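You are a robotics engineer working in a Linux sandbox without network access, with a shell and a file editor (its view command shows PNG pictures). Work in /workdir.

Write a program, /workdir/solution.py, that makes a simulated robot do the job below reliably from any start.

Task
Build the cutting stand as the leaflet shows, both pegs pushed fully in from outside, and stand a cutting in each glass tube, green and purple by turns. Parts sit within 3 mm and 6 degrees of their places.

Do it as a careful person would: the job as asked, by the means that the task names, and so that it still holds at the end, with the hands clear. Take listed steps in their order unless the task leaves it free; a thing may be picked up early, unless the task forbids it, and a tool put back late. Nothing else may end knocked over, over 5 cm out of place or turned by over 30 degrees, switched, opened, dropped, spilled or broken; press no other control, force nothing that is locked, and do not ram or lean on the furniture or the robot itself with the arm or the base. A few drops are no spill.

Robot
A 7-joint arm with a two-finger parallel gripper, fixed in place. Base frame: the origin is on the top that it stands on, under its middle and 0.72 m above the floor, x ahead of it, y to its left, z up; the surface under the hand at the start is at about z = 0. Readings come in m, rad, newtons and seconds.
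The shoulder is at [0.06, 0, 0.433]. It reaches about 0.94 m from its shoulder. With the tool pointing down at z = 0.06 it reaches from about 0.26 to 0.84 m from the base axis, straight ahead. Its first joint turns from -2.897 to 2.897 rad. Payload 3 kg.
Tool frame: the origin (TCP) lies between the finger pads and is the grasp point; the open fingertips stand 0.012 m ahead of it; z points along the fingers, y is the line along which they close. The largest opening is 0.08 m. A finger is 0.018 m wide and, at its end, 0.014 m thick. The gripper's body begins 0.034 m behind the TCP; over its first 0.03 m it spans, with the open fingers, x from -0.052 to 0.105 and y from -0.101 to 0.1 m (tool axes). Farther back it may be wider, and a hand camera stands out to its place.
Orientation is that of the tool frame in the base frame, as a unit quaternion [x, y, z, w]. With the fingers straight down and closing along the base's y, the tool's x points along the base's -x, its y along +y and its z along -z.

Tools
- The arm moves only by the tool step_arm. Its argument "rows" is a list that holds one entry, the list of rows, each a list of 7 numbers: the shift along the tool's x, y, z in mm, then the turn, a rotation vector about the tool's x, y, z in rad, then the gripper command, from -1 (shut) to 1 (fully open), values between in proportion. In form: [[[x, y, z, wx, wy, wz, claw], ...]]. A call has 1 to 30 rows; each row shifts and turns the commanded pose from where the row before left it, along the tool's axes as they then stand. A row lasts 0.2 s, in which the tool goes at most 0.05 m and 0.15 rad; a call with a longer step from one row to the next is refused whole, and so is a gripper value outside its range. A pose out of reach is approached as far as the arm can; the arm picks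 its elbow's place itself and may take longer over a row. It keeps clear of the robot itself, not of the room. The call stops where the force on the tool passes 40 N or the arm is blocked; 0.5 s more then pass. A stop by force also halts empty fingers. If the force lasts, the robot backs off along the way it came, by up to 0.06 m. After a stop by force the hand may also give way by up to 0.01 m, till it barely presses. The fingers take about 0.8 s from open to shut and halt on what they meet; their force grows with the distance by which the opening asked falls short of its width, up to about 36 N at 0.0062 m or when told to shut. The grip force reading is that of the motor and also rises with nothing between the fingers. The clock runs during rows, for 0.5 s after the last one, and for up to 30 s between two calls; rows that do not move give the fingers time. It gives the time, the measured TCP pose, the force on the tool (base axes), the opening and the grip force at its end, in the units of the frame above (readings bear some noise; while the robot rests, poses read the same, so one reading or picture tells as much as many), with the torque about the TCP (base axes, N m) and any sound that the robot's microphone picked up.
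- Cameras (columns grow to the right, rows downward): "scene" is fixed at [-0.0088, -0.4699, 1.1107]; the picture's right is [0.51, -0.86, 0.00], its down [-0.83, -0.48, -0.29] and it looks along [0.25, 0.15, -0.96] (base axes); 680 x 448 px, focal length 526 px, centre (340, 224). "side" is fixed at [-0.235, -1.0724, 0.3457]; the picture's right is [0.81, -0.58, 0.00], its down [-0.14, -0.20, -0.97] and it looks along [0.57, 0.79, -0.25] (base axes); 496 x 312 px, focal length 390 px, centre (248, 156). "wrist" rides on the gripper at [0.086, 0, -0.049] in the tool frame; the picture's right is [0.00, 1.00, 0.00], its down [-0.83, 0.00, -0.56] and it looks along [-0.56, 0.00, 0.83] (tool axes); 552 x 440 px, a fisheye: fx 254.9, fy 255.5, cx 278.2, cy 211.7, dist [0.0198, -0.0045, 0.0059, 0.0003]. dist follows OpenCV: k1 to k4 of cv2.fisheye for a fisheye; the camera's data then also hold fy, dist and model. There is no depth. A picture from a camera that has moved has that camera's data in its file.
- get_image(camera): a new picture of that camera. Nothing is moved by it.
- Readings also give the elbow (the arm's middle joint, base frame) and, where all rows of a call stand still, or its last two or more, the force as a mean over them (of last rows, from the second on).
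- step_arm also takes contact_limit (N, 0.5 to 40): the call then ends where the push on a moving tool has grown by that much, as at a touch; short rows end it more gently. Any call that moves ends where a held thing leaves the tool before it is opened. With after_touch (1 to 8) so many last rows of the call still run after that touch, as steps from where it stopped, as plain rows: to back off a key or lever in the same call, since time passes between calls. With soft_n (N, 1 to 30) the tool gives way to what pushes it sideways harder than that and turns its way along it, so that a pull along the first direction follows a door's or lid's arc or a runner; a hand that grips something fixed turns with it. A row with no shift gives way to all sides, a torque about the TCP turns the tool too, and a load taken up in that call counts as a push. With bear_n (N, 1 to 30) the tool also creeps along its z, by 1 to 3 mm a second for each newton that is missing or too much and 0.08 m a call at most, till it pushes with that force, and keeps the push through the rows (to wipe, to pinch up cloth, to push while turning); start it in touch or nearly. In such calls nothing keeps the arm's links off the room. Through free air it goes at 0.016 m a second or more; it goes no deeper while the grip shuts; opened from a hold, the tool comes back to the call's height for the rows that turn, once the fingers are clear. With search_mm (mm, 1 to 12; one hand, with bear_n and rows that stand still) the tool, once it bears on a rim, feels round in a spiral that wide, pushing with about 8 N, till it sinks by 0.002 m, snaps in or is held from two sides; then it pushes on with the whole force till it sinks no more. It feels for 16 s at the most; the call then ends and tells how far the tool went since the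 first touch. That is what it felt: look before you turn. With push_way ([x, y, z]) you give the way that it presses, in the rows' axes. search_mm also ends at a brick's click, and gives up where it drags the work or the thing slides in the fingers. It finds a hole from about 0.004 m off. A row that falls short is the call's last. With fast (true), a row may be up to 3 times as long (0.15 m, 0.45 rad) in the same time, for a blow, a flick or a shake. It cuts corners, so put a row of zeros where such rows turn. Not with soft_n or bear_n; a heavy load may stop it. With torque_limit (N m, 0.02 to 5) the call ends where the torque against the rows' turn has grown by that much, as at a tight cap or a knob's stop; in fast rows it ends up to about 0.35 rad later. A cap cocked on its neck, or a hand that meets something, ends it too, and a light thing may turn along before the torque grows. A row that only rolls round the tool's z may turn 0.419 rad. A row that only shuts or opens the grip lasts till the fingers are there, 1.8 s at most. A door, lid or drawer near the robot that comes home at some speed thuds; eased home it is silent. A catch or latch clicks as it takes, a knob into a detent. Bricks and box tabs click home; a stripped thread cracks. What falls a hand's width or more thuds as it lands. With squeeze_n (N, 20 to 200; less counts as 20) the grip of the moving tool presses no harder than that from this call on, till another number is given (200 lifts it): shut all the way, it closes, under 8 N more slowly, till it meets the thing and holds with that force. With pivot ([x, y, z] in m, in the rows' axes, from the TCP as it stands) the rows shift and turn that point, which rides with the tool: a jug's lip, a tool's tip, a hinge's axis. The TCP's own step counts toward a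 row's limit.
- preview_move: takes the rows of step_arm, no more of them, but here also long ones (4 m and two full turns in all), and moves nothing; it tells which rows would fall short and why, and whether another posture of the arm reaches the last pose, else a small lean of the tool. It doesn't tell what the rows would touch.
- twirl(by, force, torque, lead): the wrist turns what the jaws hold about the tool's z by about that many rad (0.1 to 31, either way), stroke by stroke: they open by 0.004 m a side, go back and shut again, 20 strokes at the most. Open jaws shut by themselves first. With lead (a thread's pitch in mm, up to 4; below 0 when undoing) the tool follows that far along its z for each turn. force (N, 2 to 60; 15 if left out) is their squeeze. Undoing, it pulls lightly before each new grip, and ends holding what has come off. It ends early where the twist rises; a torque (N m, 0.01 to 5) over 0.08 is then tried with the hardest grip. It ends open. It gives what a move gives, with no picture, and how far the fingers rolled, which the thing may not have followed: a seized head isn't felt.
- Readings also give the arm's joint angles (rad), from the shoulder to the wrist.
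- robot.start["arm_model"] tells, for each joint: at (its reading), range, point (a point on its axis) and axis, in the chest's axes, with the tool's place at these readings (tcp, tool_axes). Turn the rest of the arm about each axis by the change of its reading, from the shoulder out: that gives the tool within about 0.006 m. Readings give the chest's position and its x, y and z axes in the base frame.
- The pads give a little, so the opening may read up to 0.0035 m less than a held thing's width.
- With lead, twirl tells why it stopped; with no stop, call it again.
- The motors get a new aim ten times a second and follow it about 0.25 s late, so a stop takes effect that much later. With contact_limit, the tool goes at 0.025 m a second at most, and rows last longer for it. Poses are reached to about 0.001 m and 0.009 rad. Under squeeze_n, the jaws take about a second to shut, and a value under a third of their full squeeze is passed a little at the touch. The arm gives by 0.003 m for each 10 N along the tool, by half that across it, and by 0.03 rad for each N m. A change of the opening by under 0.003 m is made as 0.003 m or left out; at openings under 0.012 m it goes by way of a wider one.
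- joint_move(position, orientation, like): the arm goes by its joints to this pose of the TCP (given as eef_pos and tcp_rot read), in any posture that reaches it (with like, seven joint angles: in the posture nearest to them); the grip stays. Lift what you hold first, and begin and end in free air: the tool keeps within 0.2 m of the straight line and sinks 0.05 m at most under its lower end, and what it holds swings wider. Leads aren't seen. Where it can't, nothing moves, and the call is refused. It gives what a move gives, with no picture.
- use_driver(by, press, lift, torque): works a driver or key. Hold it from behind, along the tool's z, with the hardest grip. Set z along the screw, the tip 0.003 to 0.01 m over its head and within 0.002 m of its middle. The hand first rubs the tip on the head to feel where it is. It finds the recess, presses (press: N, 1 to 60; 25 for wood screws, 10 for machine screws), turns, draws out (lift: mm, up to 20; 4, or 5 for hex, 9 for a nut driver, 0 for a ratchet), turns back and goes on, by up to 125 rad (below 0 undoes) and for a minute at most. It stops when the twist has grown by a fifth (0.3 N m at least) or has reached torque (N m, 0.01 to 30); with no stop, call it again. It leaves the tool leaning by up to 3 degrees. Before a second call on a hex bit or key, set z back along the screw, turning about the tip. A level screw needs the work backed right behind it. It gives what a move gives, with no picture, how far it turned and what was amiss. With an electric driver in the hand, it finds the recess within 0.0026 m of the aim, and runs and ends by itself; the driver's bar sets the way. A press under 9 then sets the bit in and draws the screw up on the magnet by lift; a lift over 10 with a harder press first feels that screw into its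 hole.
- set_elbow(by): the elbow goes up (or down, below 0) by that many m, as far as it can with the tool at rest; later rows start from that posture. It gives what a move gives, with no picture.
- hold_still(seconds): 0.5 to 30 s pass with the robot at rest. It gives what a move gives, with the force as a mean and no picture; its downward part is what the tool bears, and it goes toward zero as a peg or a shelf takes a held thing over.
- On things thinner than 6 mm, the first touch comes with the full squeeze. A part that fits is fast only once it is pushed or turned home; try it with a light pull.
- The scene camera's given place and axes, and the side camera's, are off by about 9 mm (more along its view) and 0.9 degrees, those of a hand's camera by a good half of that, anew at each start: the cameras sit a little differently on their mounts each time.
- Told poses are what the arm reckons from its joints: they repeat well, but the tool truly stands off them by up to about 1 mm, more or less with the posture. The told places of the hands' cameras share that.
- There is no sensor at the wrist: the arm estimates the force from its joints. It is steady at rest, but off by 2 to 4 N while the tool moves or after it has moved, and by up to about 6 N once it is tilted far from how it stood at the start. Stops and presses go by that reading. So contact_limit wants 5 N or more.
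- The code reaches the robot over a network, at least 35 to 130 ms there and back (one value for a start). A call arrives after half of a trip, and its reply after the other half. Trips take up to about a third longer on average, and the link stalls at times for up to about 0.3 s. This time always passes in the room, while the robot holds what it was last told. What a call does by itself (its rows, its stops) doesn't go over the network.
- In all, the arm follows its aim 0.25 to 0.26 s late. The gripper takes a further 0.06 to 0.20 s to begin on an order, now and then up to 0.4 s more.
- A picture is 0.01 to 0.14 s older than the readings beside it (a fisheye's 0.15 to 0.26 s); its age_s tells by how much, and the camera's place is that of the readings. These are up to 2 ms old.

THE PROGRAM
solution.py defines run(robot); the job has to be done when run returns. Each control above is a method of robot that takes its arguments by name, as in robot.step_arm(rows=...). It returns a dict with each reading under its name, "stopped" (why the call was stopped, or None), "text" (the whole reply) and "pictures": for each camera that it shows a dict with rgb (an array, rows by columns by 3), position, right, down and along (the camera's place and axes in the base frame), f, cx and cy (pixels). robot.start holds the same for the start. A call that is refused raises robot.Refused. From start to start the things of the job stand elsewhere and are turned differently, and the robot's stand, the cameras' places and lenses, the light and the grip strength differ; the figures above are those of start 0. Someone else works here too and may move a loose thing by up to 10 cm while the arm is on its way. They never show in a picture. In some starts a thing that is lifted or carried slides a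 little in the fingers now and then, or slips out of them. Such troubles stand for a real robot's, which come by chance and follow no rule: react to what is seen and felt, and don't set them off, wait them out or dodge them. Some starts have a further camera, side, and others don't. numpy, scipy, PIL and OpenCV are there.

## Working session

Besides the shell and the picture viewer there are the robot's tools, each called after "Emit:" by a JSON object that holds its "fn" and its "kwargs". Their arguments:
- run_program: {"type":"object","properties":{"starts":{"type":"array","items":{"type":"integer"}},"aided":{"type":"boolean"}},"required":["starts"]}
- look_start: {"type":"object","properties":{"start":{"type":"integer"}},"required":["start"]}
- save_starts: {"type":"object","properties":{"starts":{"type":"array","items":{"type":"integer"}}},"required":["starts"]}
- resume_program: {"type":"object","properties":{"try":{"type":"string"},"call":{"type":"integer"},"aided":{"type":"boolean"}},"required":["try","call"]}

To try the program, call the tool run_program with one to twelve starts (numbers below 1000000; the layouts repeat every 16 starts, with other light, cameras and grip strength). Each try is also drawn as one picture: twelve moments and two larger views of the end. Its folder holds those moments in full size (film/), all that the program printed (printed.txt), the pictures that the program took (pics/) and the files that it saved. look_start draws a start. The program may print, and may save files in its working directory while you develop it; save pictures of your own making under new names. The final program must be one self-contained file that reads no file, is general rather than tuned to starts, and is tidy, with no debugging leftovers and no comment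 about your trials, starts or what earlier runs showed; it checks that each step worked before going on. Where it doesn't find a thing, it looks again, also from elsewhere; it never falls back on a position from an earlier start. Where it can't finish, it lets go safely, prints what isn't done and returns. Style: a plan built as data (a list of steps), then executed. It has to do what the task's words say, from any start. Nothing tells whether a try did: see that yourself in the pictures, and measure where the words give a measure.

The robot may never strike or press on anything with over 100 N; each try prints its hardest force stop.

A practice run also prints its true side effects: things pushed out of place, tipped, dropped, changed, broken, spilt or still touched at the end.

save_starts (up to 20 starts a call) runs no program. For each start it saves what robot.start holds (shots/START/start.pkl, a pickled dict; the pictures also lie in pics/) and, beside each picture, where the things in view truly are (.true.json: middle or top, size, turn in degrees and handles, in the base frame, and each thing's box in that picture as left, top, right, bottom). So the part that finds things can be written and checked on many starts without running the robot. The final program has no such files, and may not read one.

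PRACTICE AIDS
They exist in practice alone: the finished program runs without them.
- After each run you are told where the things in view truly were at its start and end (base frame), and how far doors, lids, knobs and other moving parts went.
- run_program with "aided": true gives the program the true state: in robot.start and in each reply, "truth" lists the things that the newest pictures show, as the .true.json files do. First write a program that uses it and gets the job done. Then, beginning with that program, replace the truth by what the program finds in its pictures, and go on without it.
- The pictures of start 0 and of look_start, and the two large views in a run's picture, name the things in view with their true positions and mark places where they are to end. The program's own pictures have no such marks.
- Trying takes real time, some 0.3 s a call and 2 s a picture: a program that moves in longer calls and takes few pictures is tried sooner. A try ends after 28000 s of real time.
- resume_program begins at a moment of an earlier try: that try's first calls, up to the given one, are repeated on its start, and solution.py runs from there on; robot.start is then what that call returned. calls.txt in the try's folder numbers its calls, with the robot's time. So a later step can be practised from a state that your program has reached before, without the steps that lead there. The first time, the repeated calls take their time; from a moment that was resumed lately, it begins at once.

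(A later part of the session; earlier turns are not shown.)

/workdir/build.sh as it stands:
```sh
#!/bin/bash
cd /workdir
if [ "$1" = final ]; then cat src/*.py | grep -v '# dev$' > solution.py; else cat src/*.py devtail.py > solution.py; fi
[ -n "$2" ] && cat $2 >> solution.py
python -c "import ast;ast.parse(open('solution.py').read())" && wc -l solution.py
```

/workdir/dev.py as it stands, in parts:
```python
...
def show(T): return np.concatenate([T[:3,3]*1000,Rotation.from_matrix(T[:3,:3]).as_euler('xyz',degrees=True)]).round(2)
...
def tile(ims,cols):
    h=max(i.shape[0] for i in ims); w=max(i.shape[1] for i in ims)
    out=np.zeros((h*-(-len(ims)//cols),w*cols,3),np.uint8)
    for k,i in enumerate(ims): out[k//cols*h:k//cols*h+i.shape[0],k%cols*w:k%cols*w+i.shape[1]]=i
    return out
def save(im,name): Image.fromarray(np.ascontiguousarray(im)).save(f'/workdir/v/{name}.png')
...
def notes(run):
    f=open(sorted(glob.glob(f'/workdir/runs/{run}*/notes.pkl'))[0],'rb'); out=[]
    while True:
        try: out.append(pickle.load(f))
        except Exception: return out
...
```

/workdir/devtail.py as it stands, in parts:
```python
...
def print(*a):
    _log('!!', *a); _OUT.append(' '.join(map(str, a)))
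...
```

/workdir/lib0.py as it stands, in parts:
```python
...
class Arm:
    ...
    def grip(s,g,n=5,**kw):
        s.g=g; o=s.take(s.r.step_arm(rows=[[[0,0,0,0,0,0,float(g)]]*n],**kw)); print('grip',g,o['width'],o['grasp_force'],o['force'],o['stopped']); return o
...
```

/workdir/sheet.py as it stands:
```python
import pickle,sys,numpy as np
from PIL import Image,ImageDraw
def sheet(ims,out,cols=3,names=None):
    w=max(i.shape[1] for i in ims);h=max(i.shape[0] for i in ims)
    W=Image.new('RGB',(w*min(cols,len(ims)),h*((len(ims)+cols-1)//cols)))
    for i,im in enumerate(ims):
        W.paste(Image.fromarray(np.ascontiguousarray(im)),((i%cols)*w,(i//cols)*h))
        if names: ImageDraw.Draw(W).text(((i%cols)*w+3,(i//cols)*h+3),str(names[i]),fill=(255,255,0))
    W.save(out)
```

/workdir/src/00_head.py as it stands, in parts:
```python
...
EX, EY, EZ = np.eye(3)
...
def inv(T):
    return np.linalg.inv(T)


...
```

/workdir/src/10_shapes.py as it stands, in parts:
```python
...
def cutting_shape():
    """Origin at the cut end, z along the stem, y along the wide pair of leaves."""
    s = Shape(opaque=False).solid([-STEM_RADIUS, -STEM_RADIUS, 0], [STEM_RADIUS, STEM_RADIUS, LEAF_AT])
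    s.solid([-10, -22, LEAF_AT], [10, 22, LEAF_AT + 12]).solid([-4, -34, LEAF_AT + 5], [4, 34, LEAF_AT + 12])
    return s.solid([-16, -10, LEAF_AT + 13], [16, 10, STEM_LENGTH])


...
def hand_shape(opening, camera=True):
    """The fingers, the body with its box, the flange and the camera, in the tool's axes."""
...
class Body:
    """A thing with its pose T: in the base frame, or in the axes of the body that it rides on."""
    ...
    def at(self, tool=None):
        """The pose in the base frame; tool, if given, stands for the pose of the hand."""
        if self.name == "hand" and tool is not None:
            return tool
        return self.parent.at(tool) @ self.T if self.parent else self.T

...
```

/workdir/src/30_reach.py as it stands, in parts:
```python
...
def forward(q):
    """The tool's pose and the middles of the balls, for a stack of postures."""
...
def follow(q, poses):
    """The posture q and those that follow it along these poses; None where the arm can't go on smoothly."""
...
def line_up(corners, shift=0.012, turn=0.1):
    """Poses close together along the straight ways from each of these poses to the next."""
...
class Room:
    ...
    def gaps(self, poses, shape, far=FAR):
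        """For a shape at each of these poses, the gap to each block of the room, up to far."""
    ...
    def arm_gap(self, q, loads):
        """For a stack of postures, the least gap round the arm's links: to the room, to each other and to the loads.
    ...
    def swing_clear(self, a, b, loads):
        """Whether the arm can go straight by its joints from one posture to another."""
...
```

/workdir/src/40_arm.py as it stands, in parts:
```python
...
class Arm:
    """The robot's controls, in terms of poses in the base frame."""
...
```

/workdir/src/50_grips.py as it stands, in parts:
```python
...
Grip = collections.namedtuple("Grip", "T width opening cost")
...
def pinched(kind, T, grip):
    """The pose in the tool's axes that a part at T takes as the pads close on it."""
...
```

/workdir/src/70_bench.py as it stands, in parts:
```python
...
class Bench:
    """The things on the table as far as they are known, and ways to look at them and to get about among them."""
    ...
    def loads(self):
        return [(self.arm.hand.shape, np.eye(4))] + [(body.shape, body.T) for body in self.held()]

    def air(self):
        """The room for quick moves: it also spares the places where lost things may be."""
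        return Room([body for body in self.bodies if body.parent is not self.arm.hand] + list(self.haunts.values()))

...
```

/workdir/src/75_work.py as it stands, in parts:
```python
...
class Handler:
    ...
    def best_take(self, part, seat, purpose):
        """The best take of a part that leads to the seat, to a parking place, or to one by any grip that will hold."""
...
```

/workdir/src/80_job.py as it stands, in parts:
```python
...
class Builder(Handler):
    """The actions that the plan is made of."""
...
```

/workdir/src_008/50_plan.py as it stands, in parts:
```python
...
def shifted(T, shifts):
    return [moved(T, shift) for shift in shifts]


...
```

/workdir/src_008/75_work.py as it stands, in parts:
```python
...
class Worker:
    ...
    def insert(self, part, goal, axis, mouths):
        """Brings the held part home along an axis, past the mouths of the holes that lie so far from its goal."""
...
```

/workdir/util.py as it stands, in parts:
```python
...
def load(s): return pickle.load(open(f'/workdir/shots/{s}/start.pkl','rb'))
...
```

```bash
cd /workdir && cat t24.py; cat dev.py; grep -n -A14 "def leaflet_shape" src/10_shapes.py; grep -n -A22 "def hand_shape" src/10_shapes.py; sed -n '283,400p' src/75_work.py
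```

```text
from dev import *
def bench_at(run,n):
    L,N=run_data(run); st=[x for x in N if x[0]<=n][-1][2]
    m=n
    while isinstance(L[m][2],str) or 'eef_pos' not in L[m][2]: m-=1
    class R: start=dict(L[m][2]); Refused=Trouble
    R.start['pictures']=L[0][2]['pictures']
    arm=Arm(R); arm.first={c:View(p,arm.mounts[c],toolof(L[0][2]),.08) for c,p in L[0][2]['pictures'].items()}
    bench=Bench(arm); w=Builder(bench)
    for k,T in st['mounts'].items(): arm.mounts[k].T=T
    pool=[bench.board,bench.tray,bench.base,bench.leaflet,bench.counter]+bench.parts+bench.bodies
    by={'hand':arm.hand,'board':bench.board,'tray':bench.tray,'base':bench.base,None:None}
    every=[]; bench.bodies=[]
    for (name,kind,col,W,T,par),known in zip(st['bodies'],st['known']):
        c=[b for b in pool if b.name==name]
        if c: b=c[0]; pool.remove(b)
        else: b=Body(name,cutting_shape(),kind=kind,colour=col); bench.parts.append(b)
        b.T,b.parent=T,by[par]; every.append(b)
        if known: bench.bodies.append(b)
        if par=='hand': w.part=b
    arm.opening=st['opening']; w.anchor=st['anchor']; w.way_out=st['way_out']
    if st['grip']: w.grip=Grip(*st['grip'])
    for k,T in st['homes']: w.homes[every[k]]=T
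    return w
if __name__=='__main__':
    w=bench_at('013_start4',574); b=w.bench; L,_=run_data('013_start4')
    for n in range(568,575): print(n,show(toolof(L[n][2])),np.array(L[n][2]['joint angles']),L[n][2]['stopped'])
    q=np.array(L[569][2]['joint angles']); room=b.room(); loads=b.loads()
    print(show(forward(q)[0]), room.arm_gap(q[None],loads), room.load_gap(forward(q[None])[0],loads))
    step=PLAN[5][3]; put=w.plan_put(seat_of(step,'tube',b.base.T)); print(put.q, show(forward(put.q)[0]))
    print(room.arm_gap(put.q[None],loads), room.load_gap(forward(put.q[None])[0],loads))
    print(list(itertools.islice(room.routes(q,put.q,loads),2)))
import glob,pickle,sys,json,time
_src=''.join(open(f).read() for f in sorted(glob.glob('/workdir/src/*.py')))
exec(compile(_src,'solution_dev','exec'))
from sheet import sheet
from PIL import Image
np.set_printoptions(precision=3,suppress=True,linewidth=170)
def draw(view,bodies,others=(),zoom=2,gain=1.0,flip=True,crop=None):
    im=cv2.resize(np.clip(view.rgb*gain,0,255).astype(np.uint8),None,fx=zoom,fy=zoom,interpolation=cv2.INTER_CUBIC)
    for b in bodies:
        P=view.edges(b,list(bodies)+list(others))
        held=b.chain()[-1].name=='hand'
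        if getattr(b,'colour',None) is not None:
            P=np.array([[0,0,z] for z in range(0,158,6)]+[[0,y,132] for y in (-34,-22,-10,10,22,34)])*MM
            P=np.repeat(carry(b.at(view.tool),P)[:,None],5,1)
        if not len(P): continue
        uv=(view.project(P)+.5)*zoom-.5
        for u in uv[:,2]:
            if np.abs(u).max()<1e4: cv2.circle(im,tuple(int(x*16) for x in u),12 if zoom>1 else 6,(255,0,0) if held or getattr(b,'colour',None) else (0,255,0),-1,cv2.LINE_AA,4)
    if crop is not None: im=im[crop[1]*zoom:crop[3]*zoom,crop[0]*zoom:crop[2]*zoom]
    return im[::-1,::-1] if flip and view.dist is not None else im
def toolof(o):
    T=pose(o['eef_pos']); T[:3,:3]=Rotation.from_quat(o['tcp_rot']).as_matrix(); return T
def P(x,y,z,yaw): return pose([x,y,z],[0,0,yaw*DEG])
def show(T): return np.concatenate([T[:3,3]*1000,Rotation.from_matrix(T[:3,:3]).as_euler('xyz',degrees=True)]).round(2)
def orth(view,T,xr,yr,res,grid=10,gain=1.0):
    """plane z=0 of pose T; ranges in mm; y up"""
    from PIL import ImageDraw
    xs=np.arange(xr[0],xr[1],res);ys=np.arange(yr[1],yr[0],-res)
    X,Y=np.meshgrid(xs,ys)
    uv=view.project(carry(T,np.stack([X,Y,0*X],-1)*MM)).astype(np.float32)
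    im=np.clip(cv2.remap(view.rgb,uv[...,0],uv[...,1],cv2.INTER_CUBIC)*gain,0,255).astype(np.uint8)
    if grid:
        I=Image.fromarray(im);D=ImageDraw.Draw(I,'RGBA')
        for x in np.arange(np.ceil(xr[0]/grid)*grid,xr[1],grid):
            c=(x-xr[0])/res; D.line([(c,0),(c,len(ys))],fill=(0,255,255,45)); D.text((c+1,0),f'{x:.0f}',fill=(255,255,0))
        for y in np.arange(np.ceil(yr[0]/grid)*grid,yr[1],grid):
            c=(yr[1]-y)/res; D.line([(0,c),(len(xs),c)],fill=(0,255,255,45)); D.text((0,c),f'{y:.0f}',fill=(255,255,0))
        im=np.array(I)
    return im
def true_bodies(s):
    from util import truth
    t=truth(s); g=lambda n:[x for x in t if x['name']==n]
    out={}
    b=g('cutting stand base')[0]; out['base']=Body('base',base_shape(),P(*b['centre'][:2],.022,b['yaw']))
    lo=np.array(g('lower rail')[0]['centre']); 
    if g('top rail'): y=unit((np.array(g('top rail')[0]['centre'])-lo)*[1,1,0])
    else: y=unit((lo-np.array(b['centre']))*[1,1,0])
    yw=g('lower rail')[0]['yaw']
    if heading((yw+90)*DEG)@y<0: yw+=180
    T=P(lo[0],lo[1],0,yw); out['tray']=Body('tray',tray_shape(),T)
    out['low']=Body('low',rail_shape(40.6),T@pose([0,0,.02])); out['top']=Body('top',rail_shape(28.8),T@pose([0,.087,.02]))
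    for k,x in enumerate((5,85)): out[f'end{k}']=Body('end',end_shape(),T@P(x*MM,-.09,.026,90))
    for k,x in enumerate((-112,-67)): out[f'peg{k}']=Body('peg',peg_shape(),T@P(x*MM,-.0926,.015,90))
    tb=np.array([x['centre'] for x in g('glass tube')]); c=tb.mean(0); x=unit(tb[-1]-tb[0])
    if x@(c-lo)<0: x=-x
    T=frame([c[0],c[1],0],EZ,x); out['board']=Body('board',board_shape(),T)
    for k in range(5):
        out[f'tube{k}']=Body('tube',tube_shape(),T@pose([(k-2)*.05,0,.008]))
    return out
def records(run):
    f=open(sorted(glob.glob(f'/workdir/runs/{run}*/rec.pkl'))[0],'rb'); out=[]
    while True:
        try: out.append(pickle.load(f))
        except Exception: return out
class EndOfReplay(BaseException): pass
class Replay:
    class Refused(Exception): pass
    def __init__(s,run,stop=None):
        s.L=records(run); s.start=s.L[0][2]; s.n=0; s.stop=stop
    def __getattr__(s,name):
        def call(**kw):
            s.n+=1
            if s.n>=len(s.L) or (s.stop and s.n>s.stop): raise EndOfReplay()
            n,k,o=s.L[s.n]
            if n!=name: print('DIVERGED at',s.n,n,name); raise EndOfReplay()
            if isinstance(o,str): raise s.Refused(o)
            return o
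        return call
RUNS={0:'005_start0',7:'005_start7',**{s:f'006_start{s}' for s in (1,2,3,4,5,6,8)},**{s:f'007_start{s}' for s in range(9,16)}}
class PicArm(Arm):
    """plays back only the pictures of a run"""
    def __init__(s,run):
        s.L=records(run)
        class R: start=s.L[0][2]; Refused=Trouble
        Arm.__init__(s,R)
        s.pics={c:[o for n,k,o in s.L[1:] if n=='get_image' and k['camera']==c] for c in ('wrist','scene')}
        s.prev={id(o):p for (_,_,p),(n,k,o) in zip(s.L,s.L[1:])}
    def glide(s,*a,**k): return True
    def look(s,camera='wrist'):
        o=s.pics[camera].pop(0); r=o
        while 'eef_pos' not in r: r=s.prev[id(r)]
        s._note(r); v=s._view(camera,o['pictures'][camera]); s.hand.T=v.tool; return v
class PicBench(Bench):
    def look_at(s,*a,**k): return s.arm.look()
def surveyed(s):
    """bench with saved survey result and the survey's views"""
    b=PicBench(PicArm(RUNS[s])); a=b.arm
    T,M=pickle.load(open(f'/workdir/v/survey{s}.pkl','rb'))
    for n in T: getattr(b,n).T=T[n]
    for k in M: a.mounts[k].T=M[k]
    for x in (b.board,b.tray,b.base): b.bodies+=b.group(x)
    b.bodies+=[b.leaflet,b.counter]; b.counter.ride(None)
    views=[a.look() for _ in range(len(a.pics['wrist']))]
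    a.look('scene'); views.append(a.look('scene'))
    return b,views
def tile(ims,cols):
    h=max(i.shape[0] for i in ims); w=max(i.shape[1] for i in ims)
    out=np.zeros((h*-(-len(ims)//cols),w*cols,3),np.uint8)
    for k,i in enumerate(ims): out[k//cols*h:k//cols*h+i.shape[0],k%cols*w:k%cols*w+i.shape[1]]=i
    return out
def save(im,name): Image.fromarray(np.ascontiguousarray(im)).save(f'/workdir/v/{name}.png')
def note(*a): pass
SHAPES={'table':table_shape,'mounting':mounting_shape,'board':board_shape,'tray':tray_shape,'base':base_shape,'leaflet':leaflet_shape,'counter':counter_shape,
 'lower rail':lambda:rail_shape(40.6),'top rail':lambda:rail_shape(28.8),'end':end_shape,'peg':peg_shape,'tube':tube_shape,'green cutting':cutting_shape,'purple cutting':cutting_shape}
def notes(run):
    f=open(sorted(glob.glob(f'/workdir/runs/{run}*/notes.pkl'))[0],'rb'); out=[]
    while True:
        try: out.append(pickle.load(f))
        except Exception: return out
@functools.lru_cache(2)
def run_data(run): return records(run),notes(run)
def view_at(run,n,mounts):
    L,_=run_data(run)
    while L[n][0]!='get_image': n-=1
    m=n
    while isinstance(L[m][2],str) or 'eef_pos' not in L[m][2]: m-=1
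    cam=L[n][1]['camera']; mt=Mount(); mt.T=mounts.get(cam,np.eye(4))
    return View(L[n][2]['pictures'][cam],mt,toolof(L[m][2]),round(L[m][2]['width'],3))
def state_at(run,n,first=True):
    """view of the picture at or before call n, and the bodies as noted first at or after n"""
    L,N=run_data(run); c=[x for x in N if x[0]>=n]; st=c[0][2] if first else [x for x in c if x[0]==c[0][0]][-1][2]
    v=view_at(run,n,st['mounts']); hand=Body('hand',None,v.tool); B=[]
    for name,kind,col,W,T,par in st['bodies']:
        if name not in SHAPES: continue
        b=Body(name,SHAPES[name](),W,kind=kind,colour=col); b.par=par
        if par=='hand': b.parent=hand; b.T=T
        B.append(b)
    for b in B:
        if b.par and b.par!='hand': b.ride(([x for x in B if x.name==b.par] or [None])[0])
    return v,B
241:def leaflet_shape():
242-    """Origin in the middle of the lower edge, z up the page, y behind it, where its prop and foot are."""
243-    s = Shape(14.0).solid([-210, 0, 0], [210, 170, 297]).oblong([0, 0, 148.5], [210, 0, 148.5], 1, 1, -1)
244-    s.oblong([101.5, 0, 46], [91, 0, 28], 1, 0, -1)
245-    for height in (96, 183, 269):
246-        s.line([-200, 0, height], [200, 0, height], -EY)
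247-    return s
248-
249-
250-def counter_shape():
251-    """The kitchen counter with what stands on it, in the board's axes."""
252-    return Shape(opaque=False).solid([-345, 424, 0], [900, 1200, 185]).solid([-345, 680, 0], [900, 1200, 450])
253-
254-
255-def mounting_shape():
268:def hand_shape(opening, camera=True):
269-    """The fingers, the body with its box, the flange and the camera, in the tool's axes."""
270-    s, y = Shape(), opening / MM / 2
271-    for inner, outer, low, high in ((0, 14, -6, 12), (7, 22, -18, -4), (12, 27, -36, -16)):
272-        s.solid([-9.5, y + inner, low], [9.5, y + outer, high]).solid([-9.5, -y - outer, low], [9.5, -y - inner, high])
273-    s.solid([-23, -103, -60], [23, 103, -34]).solid([-32, -105, -125], [32, 105, -60])
274-    s.solid([-53, -18, -84], [-23, 18, -37]).solid([-75, -75, -152], [45, 45, -108])
275-    return s.solid([68, -17, -88], [110, 17, -38]).solid([28, -7, -102], [80, 7, -68]) if camera else s
276-
277-
278-class Body:
279-    """A thing with its pose T: in the base frame, or in the axes of the body that it rides on."""
280-
281-    def __init__(self, name, shape, T=None, parent=None, kind=None, colour=None):
282-        self.name, self.shape, self.kind, self.colour = name, shape, kind or name, colour
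283-        self.T, self.parent = np.eye(4) if T is None else T, parent
284-
285-    def chain(self):
286-        """The body itself and all that carry it."""
287-        return [self] + (self.parent.chain() if self.parent else [])
288-
289-    def at(self, tool=None):
290-        """The pose in the base frame; tool, if given, stands for the pose of the hand."""

    def plan_put(self, seat):
        """How to put the held part at a seat; None if it can't be done with this grip."""
        return Planner(self.bench, self.part).best_put([self.grip._replace(T=inv(self.part.T))], seat)[1]

    def release(self, retreat, parent=None):
        part, self.part = self.part, None
        part.ride(parent)
        self.arm.jaws(self.grip.opening)
        self.way_out = shifted(self.arm.aim, retreat)

    def sink(self, bottom):
        """Lowers the held tube to a height, and feels for the hole wherever it bears on a rim."""
        def short():
            return self.part.at()[2, 3] - bottom

        self.glide([moved(self.arm.aim, -(short() + 0.003) * EZ)], 7)
        before = np.inf
        while 0.002 < short() < before - 0.004:
            before = short()
            note("  short", before / MM)  # dev
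            self.arm.feel(-EZ)
            self.check_hold()
        note("  short", short() / MM)  # dev
        if short() > 0.024:     # by less, it is past the last rim and may only have slid down in the fingers
            raise Trouble("the tube doesn't go in")

    def plan_parking(self, seat):
        """How to put the held part down; if it can be, such that a new grip then leads to the seat."""
        part, puts = self.part, []
        while len(puts) < 8 and (put := self.plan_put(Planner(self.bench, part).parking([put.goal for put in puts]))):
            if seat is None or self.best_take(Body(part.name, part.shape, put.goal, kind=part.kind), seat, "seat"):
                return put
            puts.append(put)
        if not puts:
            raise Trouble(f"no place to put the {part.name} down")
        return puts[0]

    def park(self, seat=None):
        """Puts the held part down on the table, on its way to a seat."""
        part = self.part
        for _ in range(3):
            held, put = part.T, self.plan_parking(seat)
            self.bench.go(put.q)
            self.check_hold()
            self.measure_held(self.arm.look())
            if gap(held, part.T)[1] < 10 * DEG:
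                break
        tool = put.goal @ inv(part.T)
        self.way_out = shifted(tool, put.way)
        if part.kind == "tube":
            self.glide(self.way_out, 7)
            self.sink(put.goal[2, 3])
        else:
            self.ease(self.way_out + [tool], 7)
        self.release(put.retreat)
        self.leave()
        self.lose(part, "was put down")

    def let_go(self):
        """Puts down what is still in the hand, if need be straight below, and takes the hand clear."""
        with contextlib.suppress(*self.arm.mishaps):
            self.leave()
            if self.part:
                self.park()
        if self.part:
            above = self.arm.aim
            self.arm.glide([moved(above, -above[2, 3] * EZ)], touch=7)
            self.release([])
            self.arm.glide([above], touch=12)

    def tidy_up(self):
        """Takes the hand to free air, and finds what has been lost."""
        self.check_hold()
        self.leave()
        while self.missed:
            self.bench.search(self.missed.pop(0))

    def best_take(self, part, seat, purpose):
        """The best take of a part that leads to the seat, to a parking place, or to one by any grip that will hold."""
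        planner = Planner(self.bench, part, grazing=purpose == "rescue" and part.kind == "cutting")
        if part.kind != "cutting":
            options = skewed_grips(part) if purpose == "rescue" else grips(part.kind)
        elif purpose == "rescue":
            options = scant_grips(part, planner.room, (0.8 + self.snags[part]) * MM)
        else:
            options = stem_grips(part)
        return options and planner.best_take(options, seat if purpose == "seat" else planner.parking())

    def choose(self, parts, seat):
        """The best take of one of these parts, if any, and whether it leads to the seat or only to a better place."""
        for purpose in ("seat", "parking", "rescue"):
            takes = [take for part in parts if (take := self.best_take(part, seat, purpose))]
            if takes:
                return min(takes, key=lambda take: take.cost), purpose == "seat"
        return None, False

    def bring(self, name, seat):
        """Gets a part of this name into the hand, and gives the way to put it at the seat."""
        bench = self.bench
        for _ in range(14):
            self.tidy_up()
            if self.part:
                put = self.plan_put(seat) if self.part.name == name else None
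                if put:
                    return put
                self.park(seat if self.part.name == name else None)
                continue
            loose = [part for part in bench.parts if part.name == name and part not in self.homes]
            known = [part for part in loose if part in bench.bodies]
            if not known and not bench.search(loose[0]):
                raise Trouble(f"the {name} is nowhere to be seen")
            known = known or loose[:1]
            take, direct = self.choose(known, seat)
            part = take.part if take else known[0]
            note("take", name, direct, take and (round(take.cost, 1), show(take.grip.T)))  # dev
            if part.kind == "cutting" and part not in self.close_ups:
                self.examine(part)
```

```bash
cd /workdir && grep -v -E "land |held |stand " runs/073_start30038/log.txt | sed -n '/green cutting in tube 1/,$p' | cut -c1-220 | head -70; cat runs/075_start30038/printed.txt | cut -c1-400 | head
```

```text
[324] === step green cutting in tube 1 t 559.2 cpu 56
[324] take green cutting True (np.float64(3.0), array([  -4.76,   -1.95,  112.04, -180.  ,   60.  , -157.67]))
[332] recognise green cutting Match(share=np.float64(1.0), count=33) [-1.48 -1.44 -1.42 -0.66  1.2   5.46]
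[332] take green cutting True (np.float64(2.6), array([  -4.75,   -1.96,  112.04, -180.  ,   60.  , -157.57]))
[337] recognise green cutting Match(share=np.float64(0.8181818181818182), count=33) [ 0.16  0.    0.11  0.01 -0.11  1.55]
[340] width 0.0044 squeeze 7.5 off [-0.1   0.28  0.41  0.28 -0.16 -0.06]
[347]   gate 91.7090819629607 tip 0 [0. 0. 0.]
[349]   before [ 0.42  0.21 -0.06]
[351]   inside [  0.16  -0.23 -15.9 ]
[358]   sight green cutting Match(share=np.float64(0.9473684210526315), count=19) [-0.86 -5.23  3.06 -5.17  2.53  7.72]
[361]   sight green cutting Match(share=np.float64(0.9444444444444444), count=36) [-0.97 -7.18  2.09 -4.86  4.37  9.85]
[361] === step purple cutting in tube 2 t 625.3 cpu 60
[361] take purple cutting False None
[367] recognise purple cutting Match(share=np.float64(0.9714285714285714), count=35) [-0.03  0.13  0.02  0.37 -0.02 -2.78]
[367] take purple cutting False None
[367] loosen Sweep True [   2.43   56.85   10.5    -0.    -88.77 -169.99]
  [371] STOP row 8 touch F=[-0.5, -0.3, 1.0]
[371] sweep True [-0.04 -0.45 -1.14 -0.15 -0.09 -0.1 ] [-0.5 -0.3  1. ]
[372] swept [-2.41  1.47 -0.97 -0.37 -0.43 -0.12] [5.4 1.3 4.5]
[388] search purple cutting True [276.43 704.03  10.27 -86.59 -65.2    7.41]
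[388] take purple cutting False (np.float64(15.1), array([   9.66,   -3.72,   30.58, -106.69,  -87.37,   85.65]))
[395] recognise purple cutting Match(share=np.float64(0.8947368421052632), count=38) [-0.78  0.39  0.16  0.61  1.01  1.95]
[395] take purple cutting False (np.float64(14.6), array([  9.76,  -4.21,  31.74, 111.11,  84.78, -91.98]))
[400] recognise purple cutting Match(share=np.float64(1.0), count=28) [ 0.08 -0.1   0.06 -0.17 -0.17  0.69]
[403] width 0.0041 squeeze 6.2 off [-0.47 -0.57 -0.29  0.2  -0.09 -0.13]
[425] search purple cutting True [565.   326.08   1.82 -83.1  -48.95 112.6 ]
[425] take purple cutting True (np.float64(4.8), array([   7.18,   -6.29,  112.35, -180.  ,   75.  ,  -41.22]))
[431] recognise purple cutting Match(share=np.float64(1.0), count=46) [  0.4    0.18   0.37   0.26   0.11 -16.91]
[431] take purple cutting True (np.float64(5.0), array([   8.71,   -3.91,  112.35, -180.  ,   75.  ,  -24.15]))
[435] recognise purple cutting Match(share=np.float64(0.9782608695652174), count=46) [ 0.   -0.23  0.14 -0.35 -0.04 -2.73]
[438] width 0.0041 squeeze 6.5 off [-0.06 -0.32  0.42  0.03 -0.02  0.21]
[445]   gate 69.01951369157607 tip 0 [0. 0. 0.]
[447]   before [-0.92  0.24  0.09]
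  [448] STOP row 3 touch F=[4.0, -3.0, 1.9]
[450]   inside [ -7.36   7.49 -15.27]
  [451] STOP row 3 touch F=[3.7, -1.6, 1.7]
  [452] STOP row 2 touch F=[2.5, -1.6, 1.2]
  [453] STOP row 2 touch F=[3.0, -2.4, 0.4]
  [454] STOP row 2 touch F=[3.3, -2.2, 1.6]
[462]   sight purple cutting Match(share=np.float64(0.25), count=20) [-3.93  0.56 10.02  4.75 -0.59 35.11]
[465]   sight purple cutting Match(share=np.float64(0.125), count=40) [-3.92  0.67  9.93  4.69 -0.49 35.11]
[469]   sight purple cutting Match(share=np.float64(0.08333333333333333), count=36) [ 4.14  1.95  1.74 -3.    0.68 -0.49]
[473]   sight purple cutting Match(share=np.float64(0.0), count=49) [ 1.43  0.61 30.15  0.27 -5.25 60.84]
!! purple cutting in tube 2: the purple cutting doesn't show on the stand
[473] === step green cutting in tube 3 t 821.4 cpu 77
[485] search purple cutting True [254.77 407.92   2.16  78.65  68.88 -94.53]
[485] take green cutting False (np.float64(2.7), array([ -4.45,   1.13,  39.76, 132.67, -83.58,  31.46]))
[492] recognise green cutting Match(share=np.float64(1.0), count=46) [ 0.02 -0.44 -0.41 -0.57  0.05  4.53]
[492] take green cutting False (np.float64(2.6), array([ -4.35,   1.53,  40.91, 131.8 , -83.29,  27.1 ]))
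[497] recognise green cutting Match(share=np.float64(1.0), count=44) [-1.1  -0.23 -0.01 -0.02  0.45  0.96]
[500] width 0.0041 squeeze 6.3 off [-0.08  0.09 -0.56  0.07  0.13 -0.03]
  [504] STOP the force on the tool passed its limit at 50 N (the readings are from after the stop); the commanded pose is now the measured one F=[0.3, -1.9, -0.3]
!! green cutting in tube 3: the arm met something on its way
[505] === step purple cutting in tube 4 t 886.1 cpu 83
  [509] STOP the arm was blocked (forearm on something outside); the commanded pose is now the measured one F=[0.6, -1.2, 1.1]
!! purple cutting in tube 4: the arm met something on its way
[510] === step green cutting in tube 5 t 891.3 cpu 83
[519] search base False [314.17 353.06  21.98  -0.06  -0.07  81.56]
[525] search base False [314.17 353.06  21.98  -0.06  -0.07  81.56]
!! green cutting in tube 5: the base has moved
[525] === step purple cutting in tube 2 t 915.6 cpu 88
[531] search base False [314.17 353.06  21.98  -0.06  -0.07  81.56]
[537] search base False [314.17 353.06  21.98  -0.06  -0.07  81.56]
[537] === step green cutting in tube 3 t 936.1 cpu 92
[543] search base False [314.17 353.06  21.98  -0.06  -0.07  81.56]
[549] search base False [314.17 353.06  21.98  -0.06  -0.07  81.56]
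[549] === step purple cutting in tube 4 t 956.4 cpu 96
[555] search base False [314.17 353.06  21.98  -0.06  -0.07  81.56]
[561] search base False [314.17 353.06  21.98  -0.06  -0.07  81.56]
[561] === step green cutting in tube 5 t 976.3 cpu 100
time_s: 882.8
eef_pos: [0.5259, 0.3095, 0.3365]
tcp_rot: [-0.294, 0.956, -0.004, -0.006]
force: [-0.1, -0.3, -0.7]
ft_torque: [-0.13, 0.03, 0.15]
width: 0.0034
grasp_force: 4.1
joint angles: [0.565, 0.152, 0.023, 2.129, -0.01, 0.873, -0.002]
elbow: [0.1682, 0.071, 0.7329]
chest position: [0.0001, -0.0002, 0.4327]
```

View /workdir/runs/073_start30038/film.png

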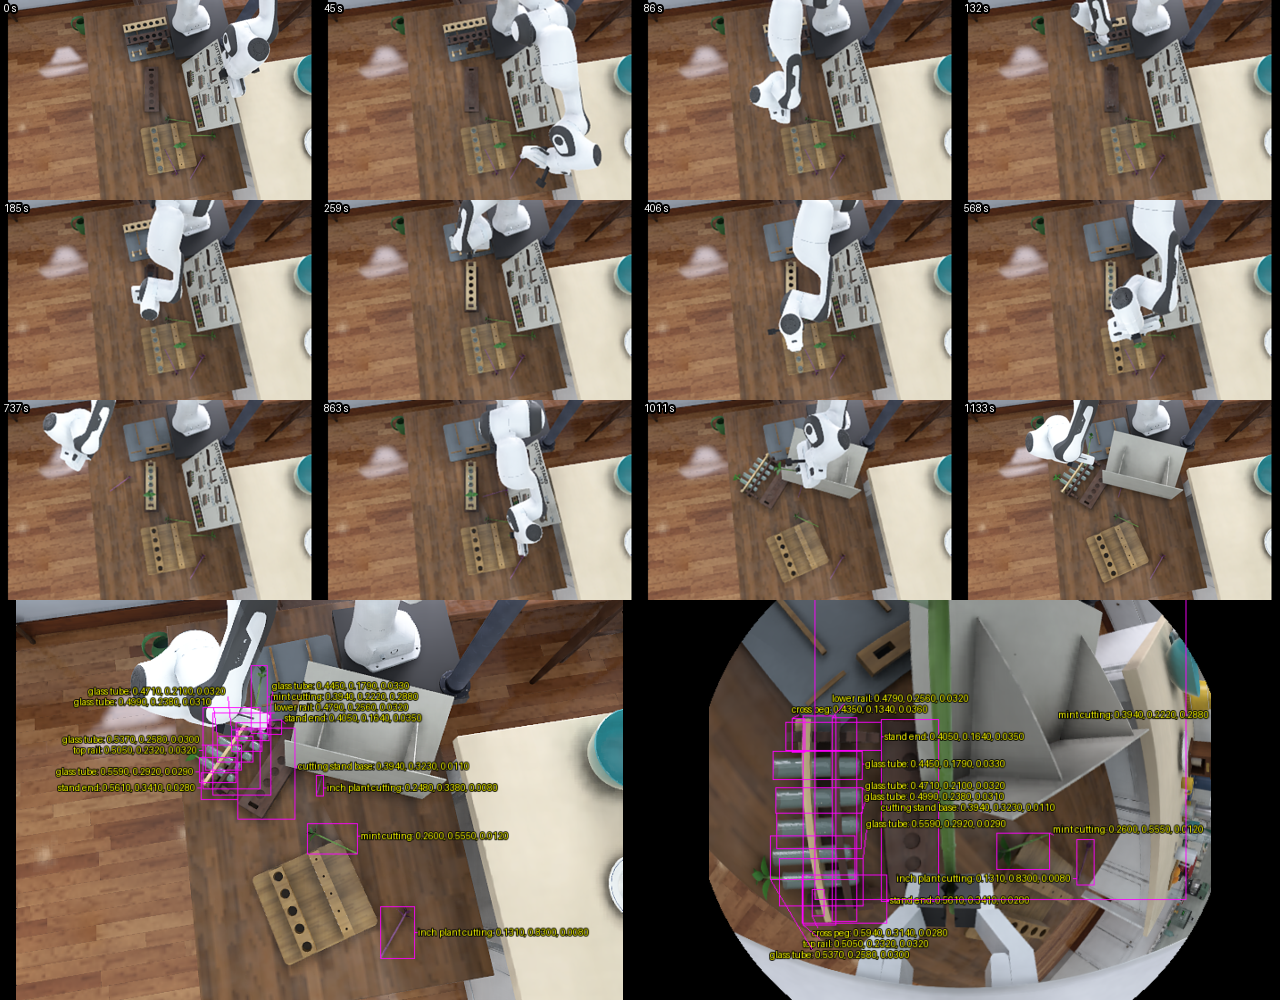

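```bash
cd /workdir && cat > t107.py <<'EOF'
from dev import *
def bench_of(run,n,q=None):
    N=notes(run); st=[x for x in N if x[0]<=n][-1][2]
    class R: start=pickle.load(open(sorted(glob.glob('/workdir/shots/*/start.pkl'))[0],'rb')); Refused=Trouble
    arm=Arm(R); arm.hand.T=st['tool']; arm.aim=st['aim']
    bench=Bench(arm); w=Builder(bench)
    for k,T in st['mounts'].items(): arm.mounts[k].T=T
    pool=[bench.board,bench.tray,bench.base,bench.leaflet,bench.counter]+bench.parts+bench.bodies
    by={'hand':arm.hand,'board':bench.board,'tray':bench.tray,'base':bench.base,None:None}
    every=[]; bench.bodies=[]
    for (name,kind,col,W,T,par),known in zip(st['bodies'],st['known']):
        c=[b for b in pool if b.name==name]
        if c: b=c[0]; pool.remove(b)
        else: b=Body(name,cutting_shape(),kind=kind,colour=col); bench.parts.append(b)
        b.T,b.parent=T,by[par]; every.append(b)
        if known: bench.bodies.append(b)
        if par=='hand': w.part=b
    arm.opening=st['opening']; w.anchor=st['anchor']; w.way_out=st['way_out']
    if st['grip']: w.grip=Grip(*st['grip'])
    for k,T in st['homes']: w.homes[every[k]]=T
    return w
if __name__=='__main__':
    w=bench_of('073_start30038',492); b=w.bench
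    part=[p for p in b.parts if p.name=='green cutting' and abs(p.at()[1,3]-0.657)<0.02][0]
    take=w.best_take(part,None,'parking')
    print(take.cost,show(take.grip.T),take.approach,take.lift,take.q)
    tool=part.at()@take.grip.T
    w=bench_of('073_start30038',500); b=w.bench; arm=w.arm
    part=[p for p in b.parts if p.name=='green cutting' and abs(p.at()[1,3]-0.657)<0.02][0]
    arm.width=0.004; arm.hand.shape=hand_shape(0.004)
    w.anchor=pinched('cutting',inv(arm.T)@part.at(),w.grip); w.part,part.parent,part.T=part,arm.hand,w.anchor
    path=follow(take.q,line_up(shifted(arm.T,take.approach+[0*EZ]+take.lift),0.05,0.3)[1:])
    q0=path[-1]; print(q0,show(forward(q0)[0]))
    q1=np.array([0.565,0.152,0.023,2.129,-0.01,0.873,0])
    room=b.air(); loads=b.loads()
    print(room.swing_clear(q0,q1,loads))
    Q=np.linspace(q0,q1,25); tools=forward(Q)[0]
    for q,T in zip(Q,tools):
        g=[room.gaps((T@L)[None],s)[0] for s,L in loads]
        print(show(T),[(room.kinds[x.argmin()],round(x.min()*1000,1)) for x in g],room.arm_gap(q[None],loads).round(3))
EOF
./py t107.py
```

```text
Traceback (most recent call last):
  File "/workdir/t107.py", line 26, in <module>
    print(take.cost,show(take.grip.T),take.approach,take.lift,take.q)
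          ^^^^^^^^^
AttributeError: 'NoneType' object has no attribute 'cost'
```

```bash
cd /workdir && ./py - <<'EOF'
import sys; sys.path.insert(0,'/workdir')
from t107 import *
for n in (485,492,497):
    w=bench_of('073_start30038',n); b=w.bench
    for part in [p for p in b.parts if p.name=='green cutting' and p not in w.homes]:
        for purpose in ('parking','rescue'):
            take=w.best_take(part,None,purpose)
            print(n,show(part.at()),purpose,take and (take.cost,show(take.grip.T),take.approach,take.lift,take.q))
EOF
cat py
```

```text
485 [ 116.42  588.22    9.34  -81.7   -73.4  -115.76] parking None
485 [ 116.42  588.22    9.34  -81.7   -73.4  -115.76] rescue (np.float64(5.891950573047533), array([   6.72,    0.71,  115.35, -159.03,   80.09,   25.35]), [array([ 0.001, -0.022,  0.056])], [array([0.   , 0.   , 0.012]), array([0.   , 0.   , 0.087])], array([ 0.995,  0.757,  0.2  ,  2.285, -0.15 , -0.228,  1.482]))
485 [ 149.43  656.49   10.06   83.83   73.29 -105.73] parking None
485 [ 149.43  656.49   10.06   83.83   73.29 -105.73] rescue (np.float64(2.722299312125774), array([ -4.45,   1.13,  39.76, 132.67, -83.58,  31.46]), [array([-0.003,  0.001,  0.06 ])], [array([0.   , 0.   , 0.012]), array([0.   , 0.   , 0.142])], array([ 1.169,  0.974,  0.369,  1.614, -0.574,  0.68 ,  1.941]))
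492 [ 116.42  588.22    9.34  -81.7   -73.4  -115.76] parking None
492 [ 116.42  588.22    9.34  -81.7   -73.4  -115.76] rescue (np.float64(5.891950573047533), array([   6.72,    0.71,  115.35, -159.03,   80.09,   25.35]), [array([ 0.001, -0.022,  0.056])], [array([0.   , 0.   , 0.012]), array([0.   , 0.   , 0.087])], array([ 0.995,  0.757,  0.2  ,  2.285, -0.15 , -0.228,  1.482]))
492 [ 149.91  656.83    9.9    84.67   68.78 -104.25] parking None
492 [ 149.91  656.83    9.9    84.67   68.78 -104.25] rescue (np.float64(2.561055215076466), array([ -4.35,   1.53,  40.91, 131.8 , -83.29,  27.1 ]), [array([-0.003,  0.   ,  0.06 ])], [array([0.   , 0.   , 0.012]), array([0.   , 0.   , 0.142])], array([ 1.165,  0.97 ,  0.371,  1.627, -0.59 ,  0.66 ,  1.941]))
497 [ 116.42  588.22    9.34  -81.7   -73.4  -115.76] parking None
497 [ 116.42  588.22    9.34  -81.7   -73.4  -115.76] rescue (np.float64(5.891950573047533), array([   6.72,    0.71,  115.35, -159.03,   80.09,   25.35]), [array([ 0.001, -0.022,  0.056])], [array([0.   , 0.   , 0.012]), array([0.   , 0.   , 0.087])], array([ 0.995,  0.757,  0.2  ,  2.285, -0.15 , -0.228,  1.482]))
497 [ 150.05  657.43   10.84   85.97   67.86 -102.83] parking None
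497 [ 150.05  657.43   10.84   85.97   67.86 -102.83] rescue (np.float64(2.3257114130622316), array([ -4.92,   2.11,  40.46,  13.54, -80.08, 144.69]), [array([ 0.012, -0.001,  0.059])], [array([0.   , 0.   , 0.012]), array([0.   , 0.   , 0.142])], array([1.361, 0.919, 0.1  , 1.65 , 0.207, 0.592, 1.367]))
#!/bin/bash
cd /workdir; PYTHONPATH=/workdir:$PYTHONPATH exec python "$@"
```

```bash
cd /workdir && sed -i "s/take=w.best_take(part,None,'parking')/take=w.best_take(part,None,'rescue')/" t107.py && ./py t107.py
```

```text
2.561055215076466 [ -4.35   1.53  40.91 131.8  -83.29  27.1 ] [array([-0.003,  0.   ,  0.06 ])] [array([0.   , 0.   , 0.012]), array([0.   , 0.   , 0.142])] [ 1.165  0.97   0.371  1.627 -0.59   0.66   1.941]
[ 1.23   0.764  0.301  1.715 -0.381  0.723  1.816] [ 109.9   664.1   159.1  -179.86    2.41  175.76]
True
[ 109.9   664.1   159.1  -179.86    2.41  175.76] [(np.str_('leaflet'), np.float64(13.7)), (np.str_('leaflet'), np.float64(4.5))] [0.03]
[ 134.95  658.58  166.9  -179.52    2.68  177.55] [(np.str_('table'), np.float64(30.0)), (np.str_('leaflet'), np.float64(9.9))] [0.03]
[ 159.64  652.02  174.73 -179.17    2.88  179.31] [(np.str_('table'), np.float64(30.0)), (np.str_('table'), np.float64(30.0))] [0.03]
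[ 183.93  644.43  182.57 -178.8     3.02 -178.95] [(np.str_('table'), np.float64(30.0)), (np.str_('table'), np.float64(30.0))] [0.03]
[ 207.77  635.82  190.42 -178.43    3.1  -177.23] [(np.str_('table'), np.float64(30.0)), (np.str_('table'), np.float64(30.0))] [0.03]
[ 231.1   626.24  198.27 -178.06    3.12 -175.54] [(np.str_('table'), np.float64(30.0)), (np.str_('table'), np.float64(30.0))] [0.03]
[ 253.87  615.7   206.12 -177.71    3.08 -173.86] [(np.str_('table'), np.float64(30.0)), (np.str_('table'), np.float64(30.0))] [0.03]
[ 276.04  604.24  213.95 -177.39    2.98 -172.21] [(np.str_('table'), np.float64(30.0)), (np.str_('table'), np.float64(30.0))] [0.03]
[ 297.56  591.89  221.76 -177.09    2.84 -170.57] [(np.str_('table'), np.float64(30.0)), (np.str_('table'), np.float64(30.0))] [0.03]
[ 318.38  578.69  229.54 -176.83    2.64 -168.96] [(np.str_('table'), np.float64(30.0)), (np.str_('table'), np.float64(30.0))] [0.03]
[ 338.47  564.67  237.28 -176.62    2.41 -167.36] [(np.str_('table'), np.float64(30.0)), (np.str_('table'), np.float64(30.0))] [0.03]
[ 357.78  549.89  244.97 -176.45    2.14 -165.78] [(np.str_('table'), np.float64(30.0)), (np.str_('table'), np.float64(30.0))] [0.03]
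[ 376.28  534.37  252.61 -176.34    1.84 -164.22] [(np.str_('table'), np.float64(30.0)), (np.str_('table'), np.float64(30.0))] [0.03]
[ 393.94  518.18  260.19 -176.29    1.52 -162.67] [(np.str_('table'), np.float64(30.0)), (np.str_('table'), np.float64(30.0))] [0.03]
[ 410.72  501.35  267.69 -176.3     1.2  -161.13] [(np.str_('table'), np.float64(30.0)), (np.str_('table'), np.float64(30.0))] [0.03]
[ 426.61  483.93  275.11 -176.37    0.87 -159.6 ] [(np.str_('table'), np.float64(30.0)), (np.str_('table'), np.float64(30.0))] [0.03]
[ 441.56  465.99  282.45 -176.51    0.54 -158.08] [(np.str_('table'), np.float64(30.0)), (np.str_('table'), np.float64(30.0))] [0.03]
[ 455.58  447.57  289.68 -176.72    0.24 -156.56] [(np.str_('table'), np.float64(30.0)), (np.str_('table'), np.float64(30.0))] [0.03]
[ 468.63  428.72  296.82 -176.99   -0.05 -155.05] [(np.str_('table'), np.float64(30.0)), (np.str_('table'), np.float64(30.0))] [0.03]
[ 480.7   409.51  303.84 -177.32   -0.29 -153.54] [(np.str_('table'), np.float64(30.0)), (np.str_('table'), np.float64(30.0))] [0.03]
[ 491.79  389.98  310.74 -177.71   -0.5  -152.03] [(np.str_('table'), np.float64(30.0)), (np.str_('table'), np.float64(30.0))] [0.03]
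[ 501.89  370.18  317.51 -178.16   -0.65 -150.51] [(np.str_('table'), np.float64(30.0)), (np.str_('table'), np.float64(30.0))] [0.03]
[ 511.    350.19  324.15 -178.65   -0.74 -149.  ] [(np.str_('table'), np.float64(30.0)), (np.str_('table'), np.float64(30.0))] [0.03]
[ 519.11  330.05  330.65 -179.19   -0.76 -147.48] [(np.str_('table'), np.float64(30.0)), (np.str_('table'), np.float64(30.0))] [0.03]
[ 526.23  309.81  337.   -179.77   -0.71 -145.95] [(np.str_('table'), np.float64(30.0)), (np.str_('table'), np.float64(30.0))] [0.03]
```

```bash
cd /workdir && ls runs/075_start30038/film runs/075_start30038/pics runs/074_start30038/pics | head -40; tail -5 runs/075_start30038/calls.txt; tail -30 runs/075_start30038/solution.py
```

```text
runs/074_start30038/pics:
000_scene.json
000_scene.png
000_side.json
000_side.png
000_wrist.json
000_wrist.png

runs/075_start30038/film:
00_0s.png
01_50s.png
02_80s.png
03_124s.png
04_176s.png
05_218s.png
06_308s.png
07_385s.png
08_537s.png
09_737s.png
10_819s.png
11_883s.png

runs/075_start30038/pics:
556_scene.json
556_scene.png
557_side.json
557_side.png
501 872.3 s step_arm
502 878.4 s step_arm
503 882.8 s joint_move
504 882.9 s get_image
505 883.0 s get_image
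def run(robot):
    s=robot.start
    print(s['text'][:900])
    robot.get_image(camera='scene')
    robot.get_image(camera='side')
```

```bash
cd /workdir && cat > solution.py <<'EOF'
def run(robot):
    s=robot.start
    print(s['text'][:500])
    robot.get_image(camera='scene')
    robot.get_image(camera='wrist')
    robot.get_image(camera='side')
EOF
```

```text
(no output)
```

Emit:
{"fn": "resume_program", "kwargs": {"try": "073_start30038", "call": 502}}

```text
start 30038: the program ran to its end; ended at 879 s after 3 calls; force stops 0; side effects: cs cutting2 is still touched; picture: runs/076_start30038/film.png
truly, at the start (base frame, m): cutting stand base middle [0.314, 0.353, 0.011], turned 82.0 degrees; stand end middle [0.196, 0.102, 0.067], turned 94.0 degrees; cross peg middle [0.392, 0.113, 0.015], turned -57.0 degrees; stand end middle [0.275, 0.107, 0.067], turned 94.0 degrees; cross peg middle [0.347, 0.11, 0.015], turned -57.0 degrees; lower rail middle [0.286, 0.017, 0.02], turned -176.0 degrees; top rail middle [0.291, -0.07, 0.02], turned -176.0 degrees; glass tube middle [0.338, 0.603, 0.066], turned 91.0 degrees; mint cutting middle [0.192, 0.564, 0.013], turned 66.0 degrees; glass tube middle [0.337, 0.653, 0.066], turned 91.0 degrees; inch plant cutting middle [0.269, 0.783, 0.012], turned -165.0 degrees; glass tube middle [0.336, 0.703, 0.066], turned 91.0 degrees; mint cutting middle [0.071, 0.669, 0.013], turned -105.0 degrees; glass tube middle [0.335, 0.753, 0.066], turned 91.0 degrees; inch plant cutting middle [0.131, 0.83, 0.008], turned -52.0 degrees; glass tube middle [0.334, 0.803, 0.066], turned 91.0 degrees
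truly, at the end (base frame, m): cutting stand base middle [0.314, 0.353, 0.011], turned 82.0 degrees; stand end middle [0.296, 0.236, 0.063], turned 81.0 degrees; cross peg middle [0.296, 0.233, 0.106], turned -72.0 degrees; stand end middle [0.331, 0.469, 0.063], turned 82.0 degrees; cross peg middle [0.332, 0.472, 0.106], turned -68.0 degrees; lower rail middle [0.314, 0.352, 0.051], turned -98.0 degrees; top rail middle [0.314, 0.353, 0.093], turned -98.0 degrees; glass tube middle [0.319, 0.392, 0.075], turned -26.0 degrees; mint cutting middle [0.192, 0.564, 0.013], turned 66.0 degrees; glass tube middle [0.326, 0.432, 0.075], turned 8.0 degrees; inch plant cutting middle [0.177, 0.399, 0.008], turned -95.0 degrees; glass tube middle [0.315, 0.352, 0.075], turned -172.0 degrees; mint cutting middle [0.071, 0.666, 0.15], turned 55.0 degrees; glass tube middle [0.308, 0.312, 0.075], turned 127.0 degrees; inch plant cutting middle [0.131, 0.83, 0.008], turned -52.0 degrees; glass tube middle [0.303, 0.273, 0.075], turned 111.0 degrees
time_s: 878.4
eef_pos: [0.1091, 0.6638, 0.158]
tcp_rot: [0.038, 0.999, -0.003, 0.021]
force: [-1.1, -1.0, -0.8]
mean force: [-1.15, -0.92, -0.84]
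ft_torque: [0.19, -0.03, 0.01]
width: 0.0038
grasp_force: 5.7
joint angles: [1.176, 0.778, 0.363, 1.712, -0.445, 0.737, 1.855]
elbow: [0.1389, 0.267, 0.604]
joints allow a turn about the tool's z of: [0.873, -5.76]
chest position: [0.0001, -0.0002, 0.4327]
chest axes: [[1.0, 0.0, 0.0], [0.0, 1.0, 0.0], [0.0, 0.0, 1.0]]
```

```bash
cd /workdir && ./build.sh final; ls runs/076_start30038/pics; ./py - <<'EOF'
from dev import *
ims=[np.array(Image.open(f).convert('RGB')) for f in sorted(glob.glob('runs/076_start30038/pics/*.png'))]
ims=[cv2.resize(i,None,fx=1.4,fy=1.4,interpolation=cv2.INTER_CUBIC) for i in ims]
save(tile(ims,2),'p')
EOF
```

```text
2874 solution.py
555_scene.json
555_scene.png
556_wrist.json
556_wrist.png
557_side.json
557_side.png
```

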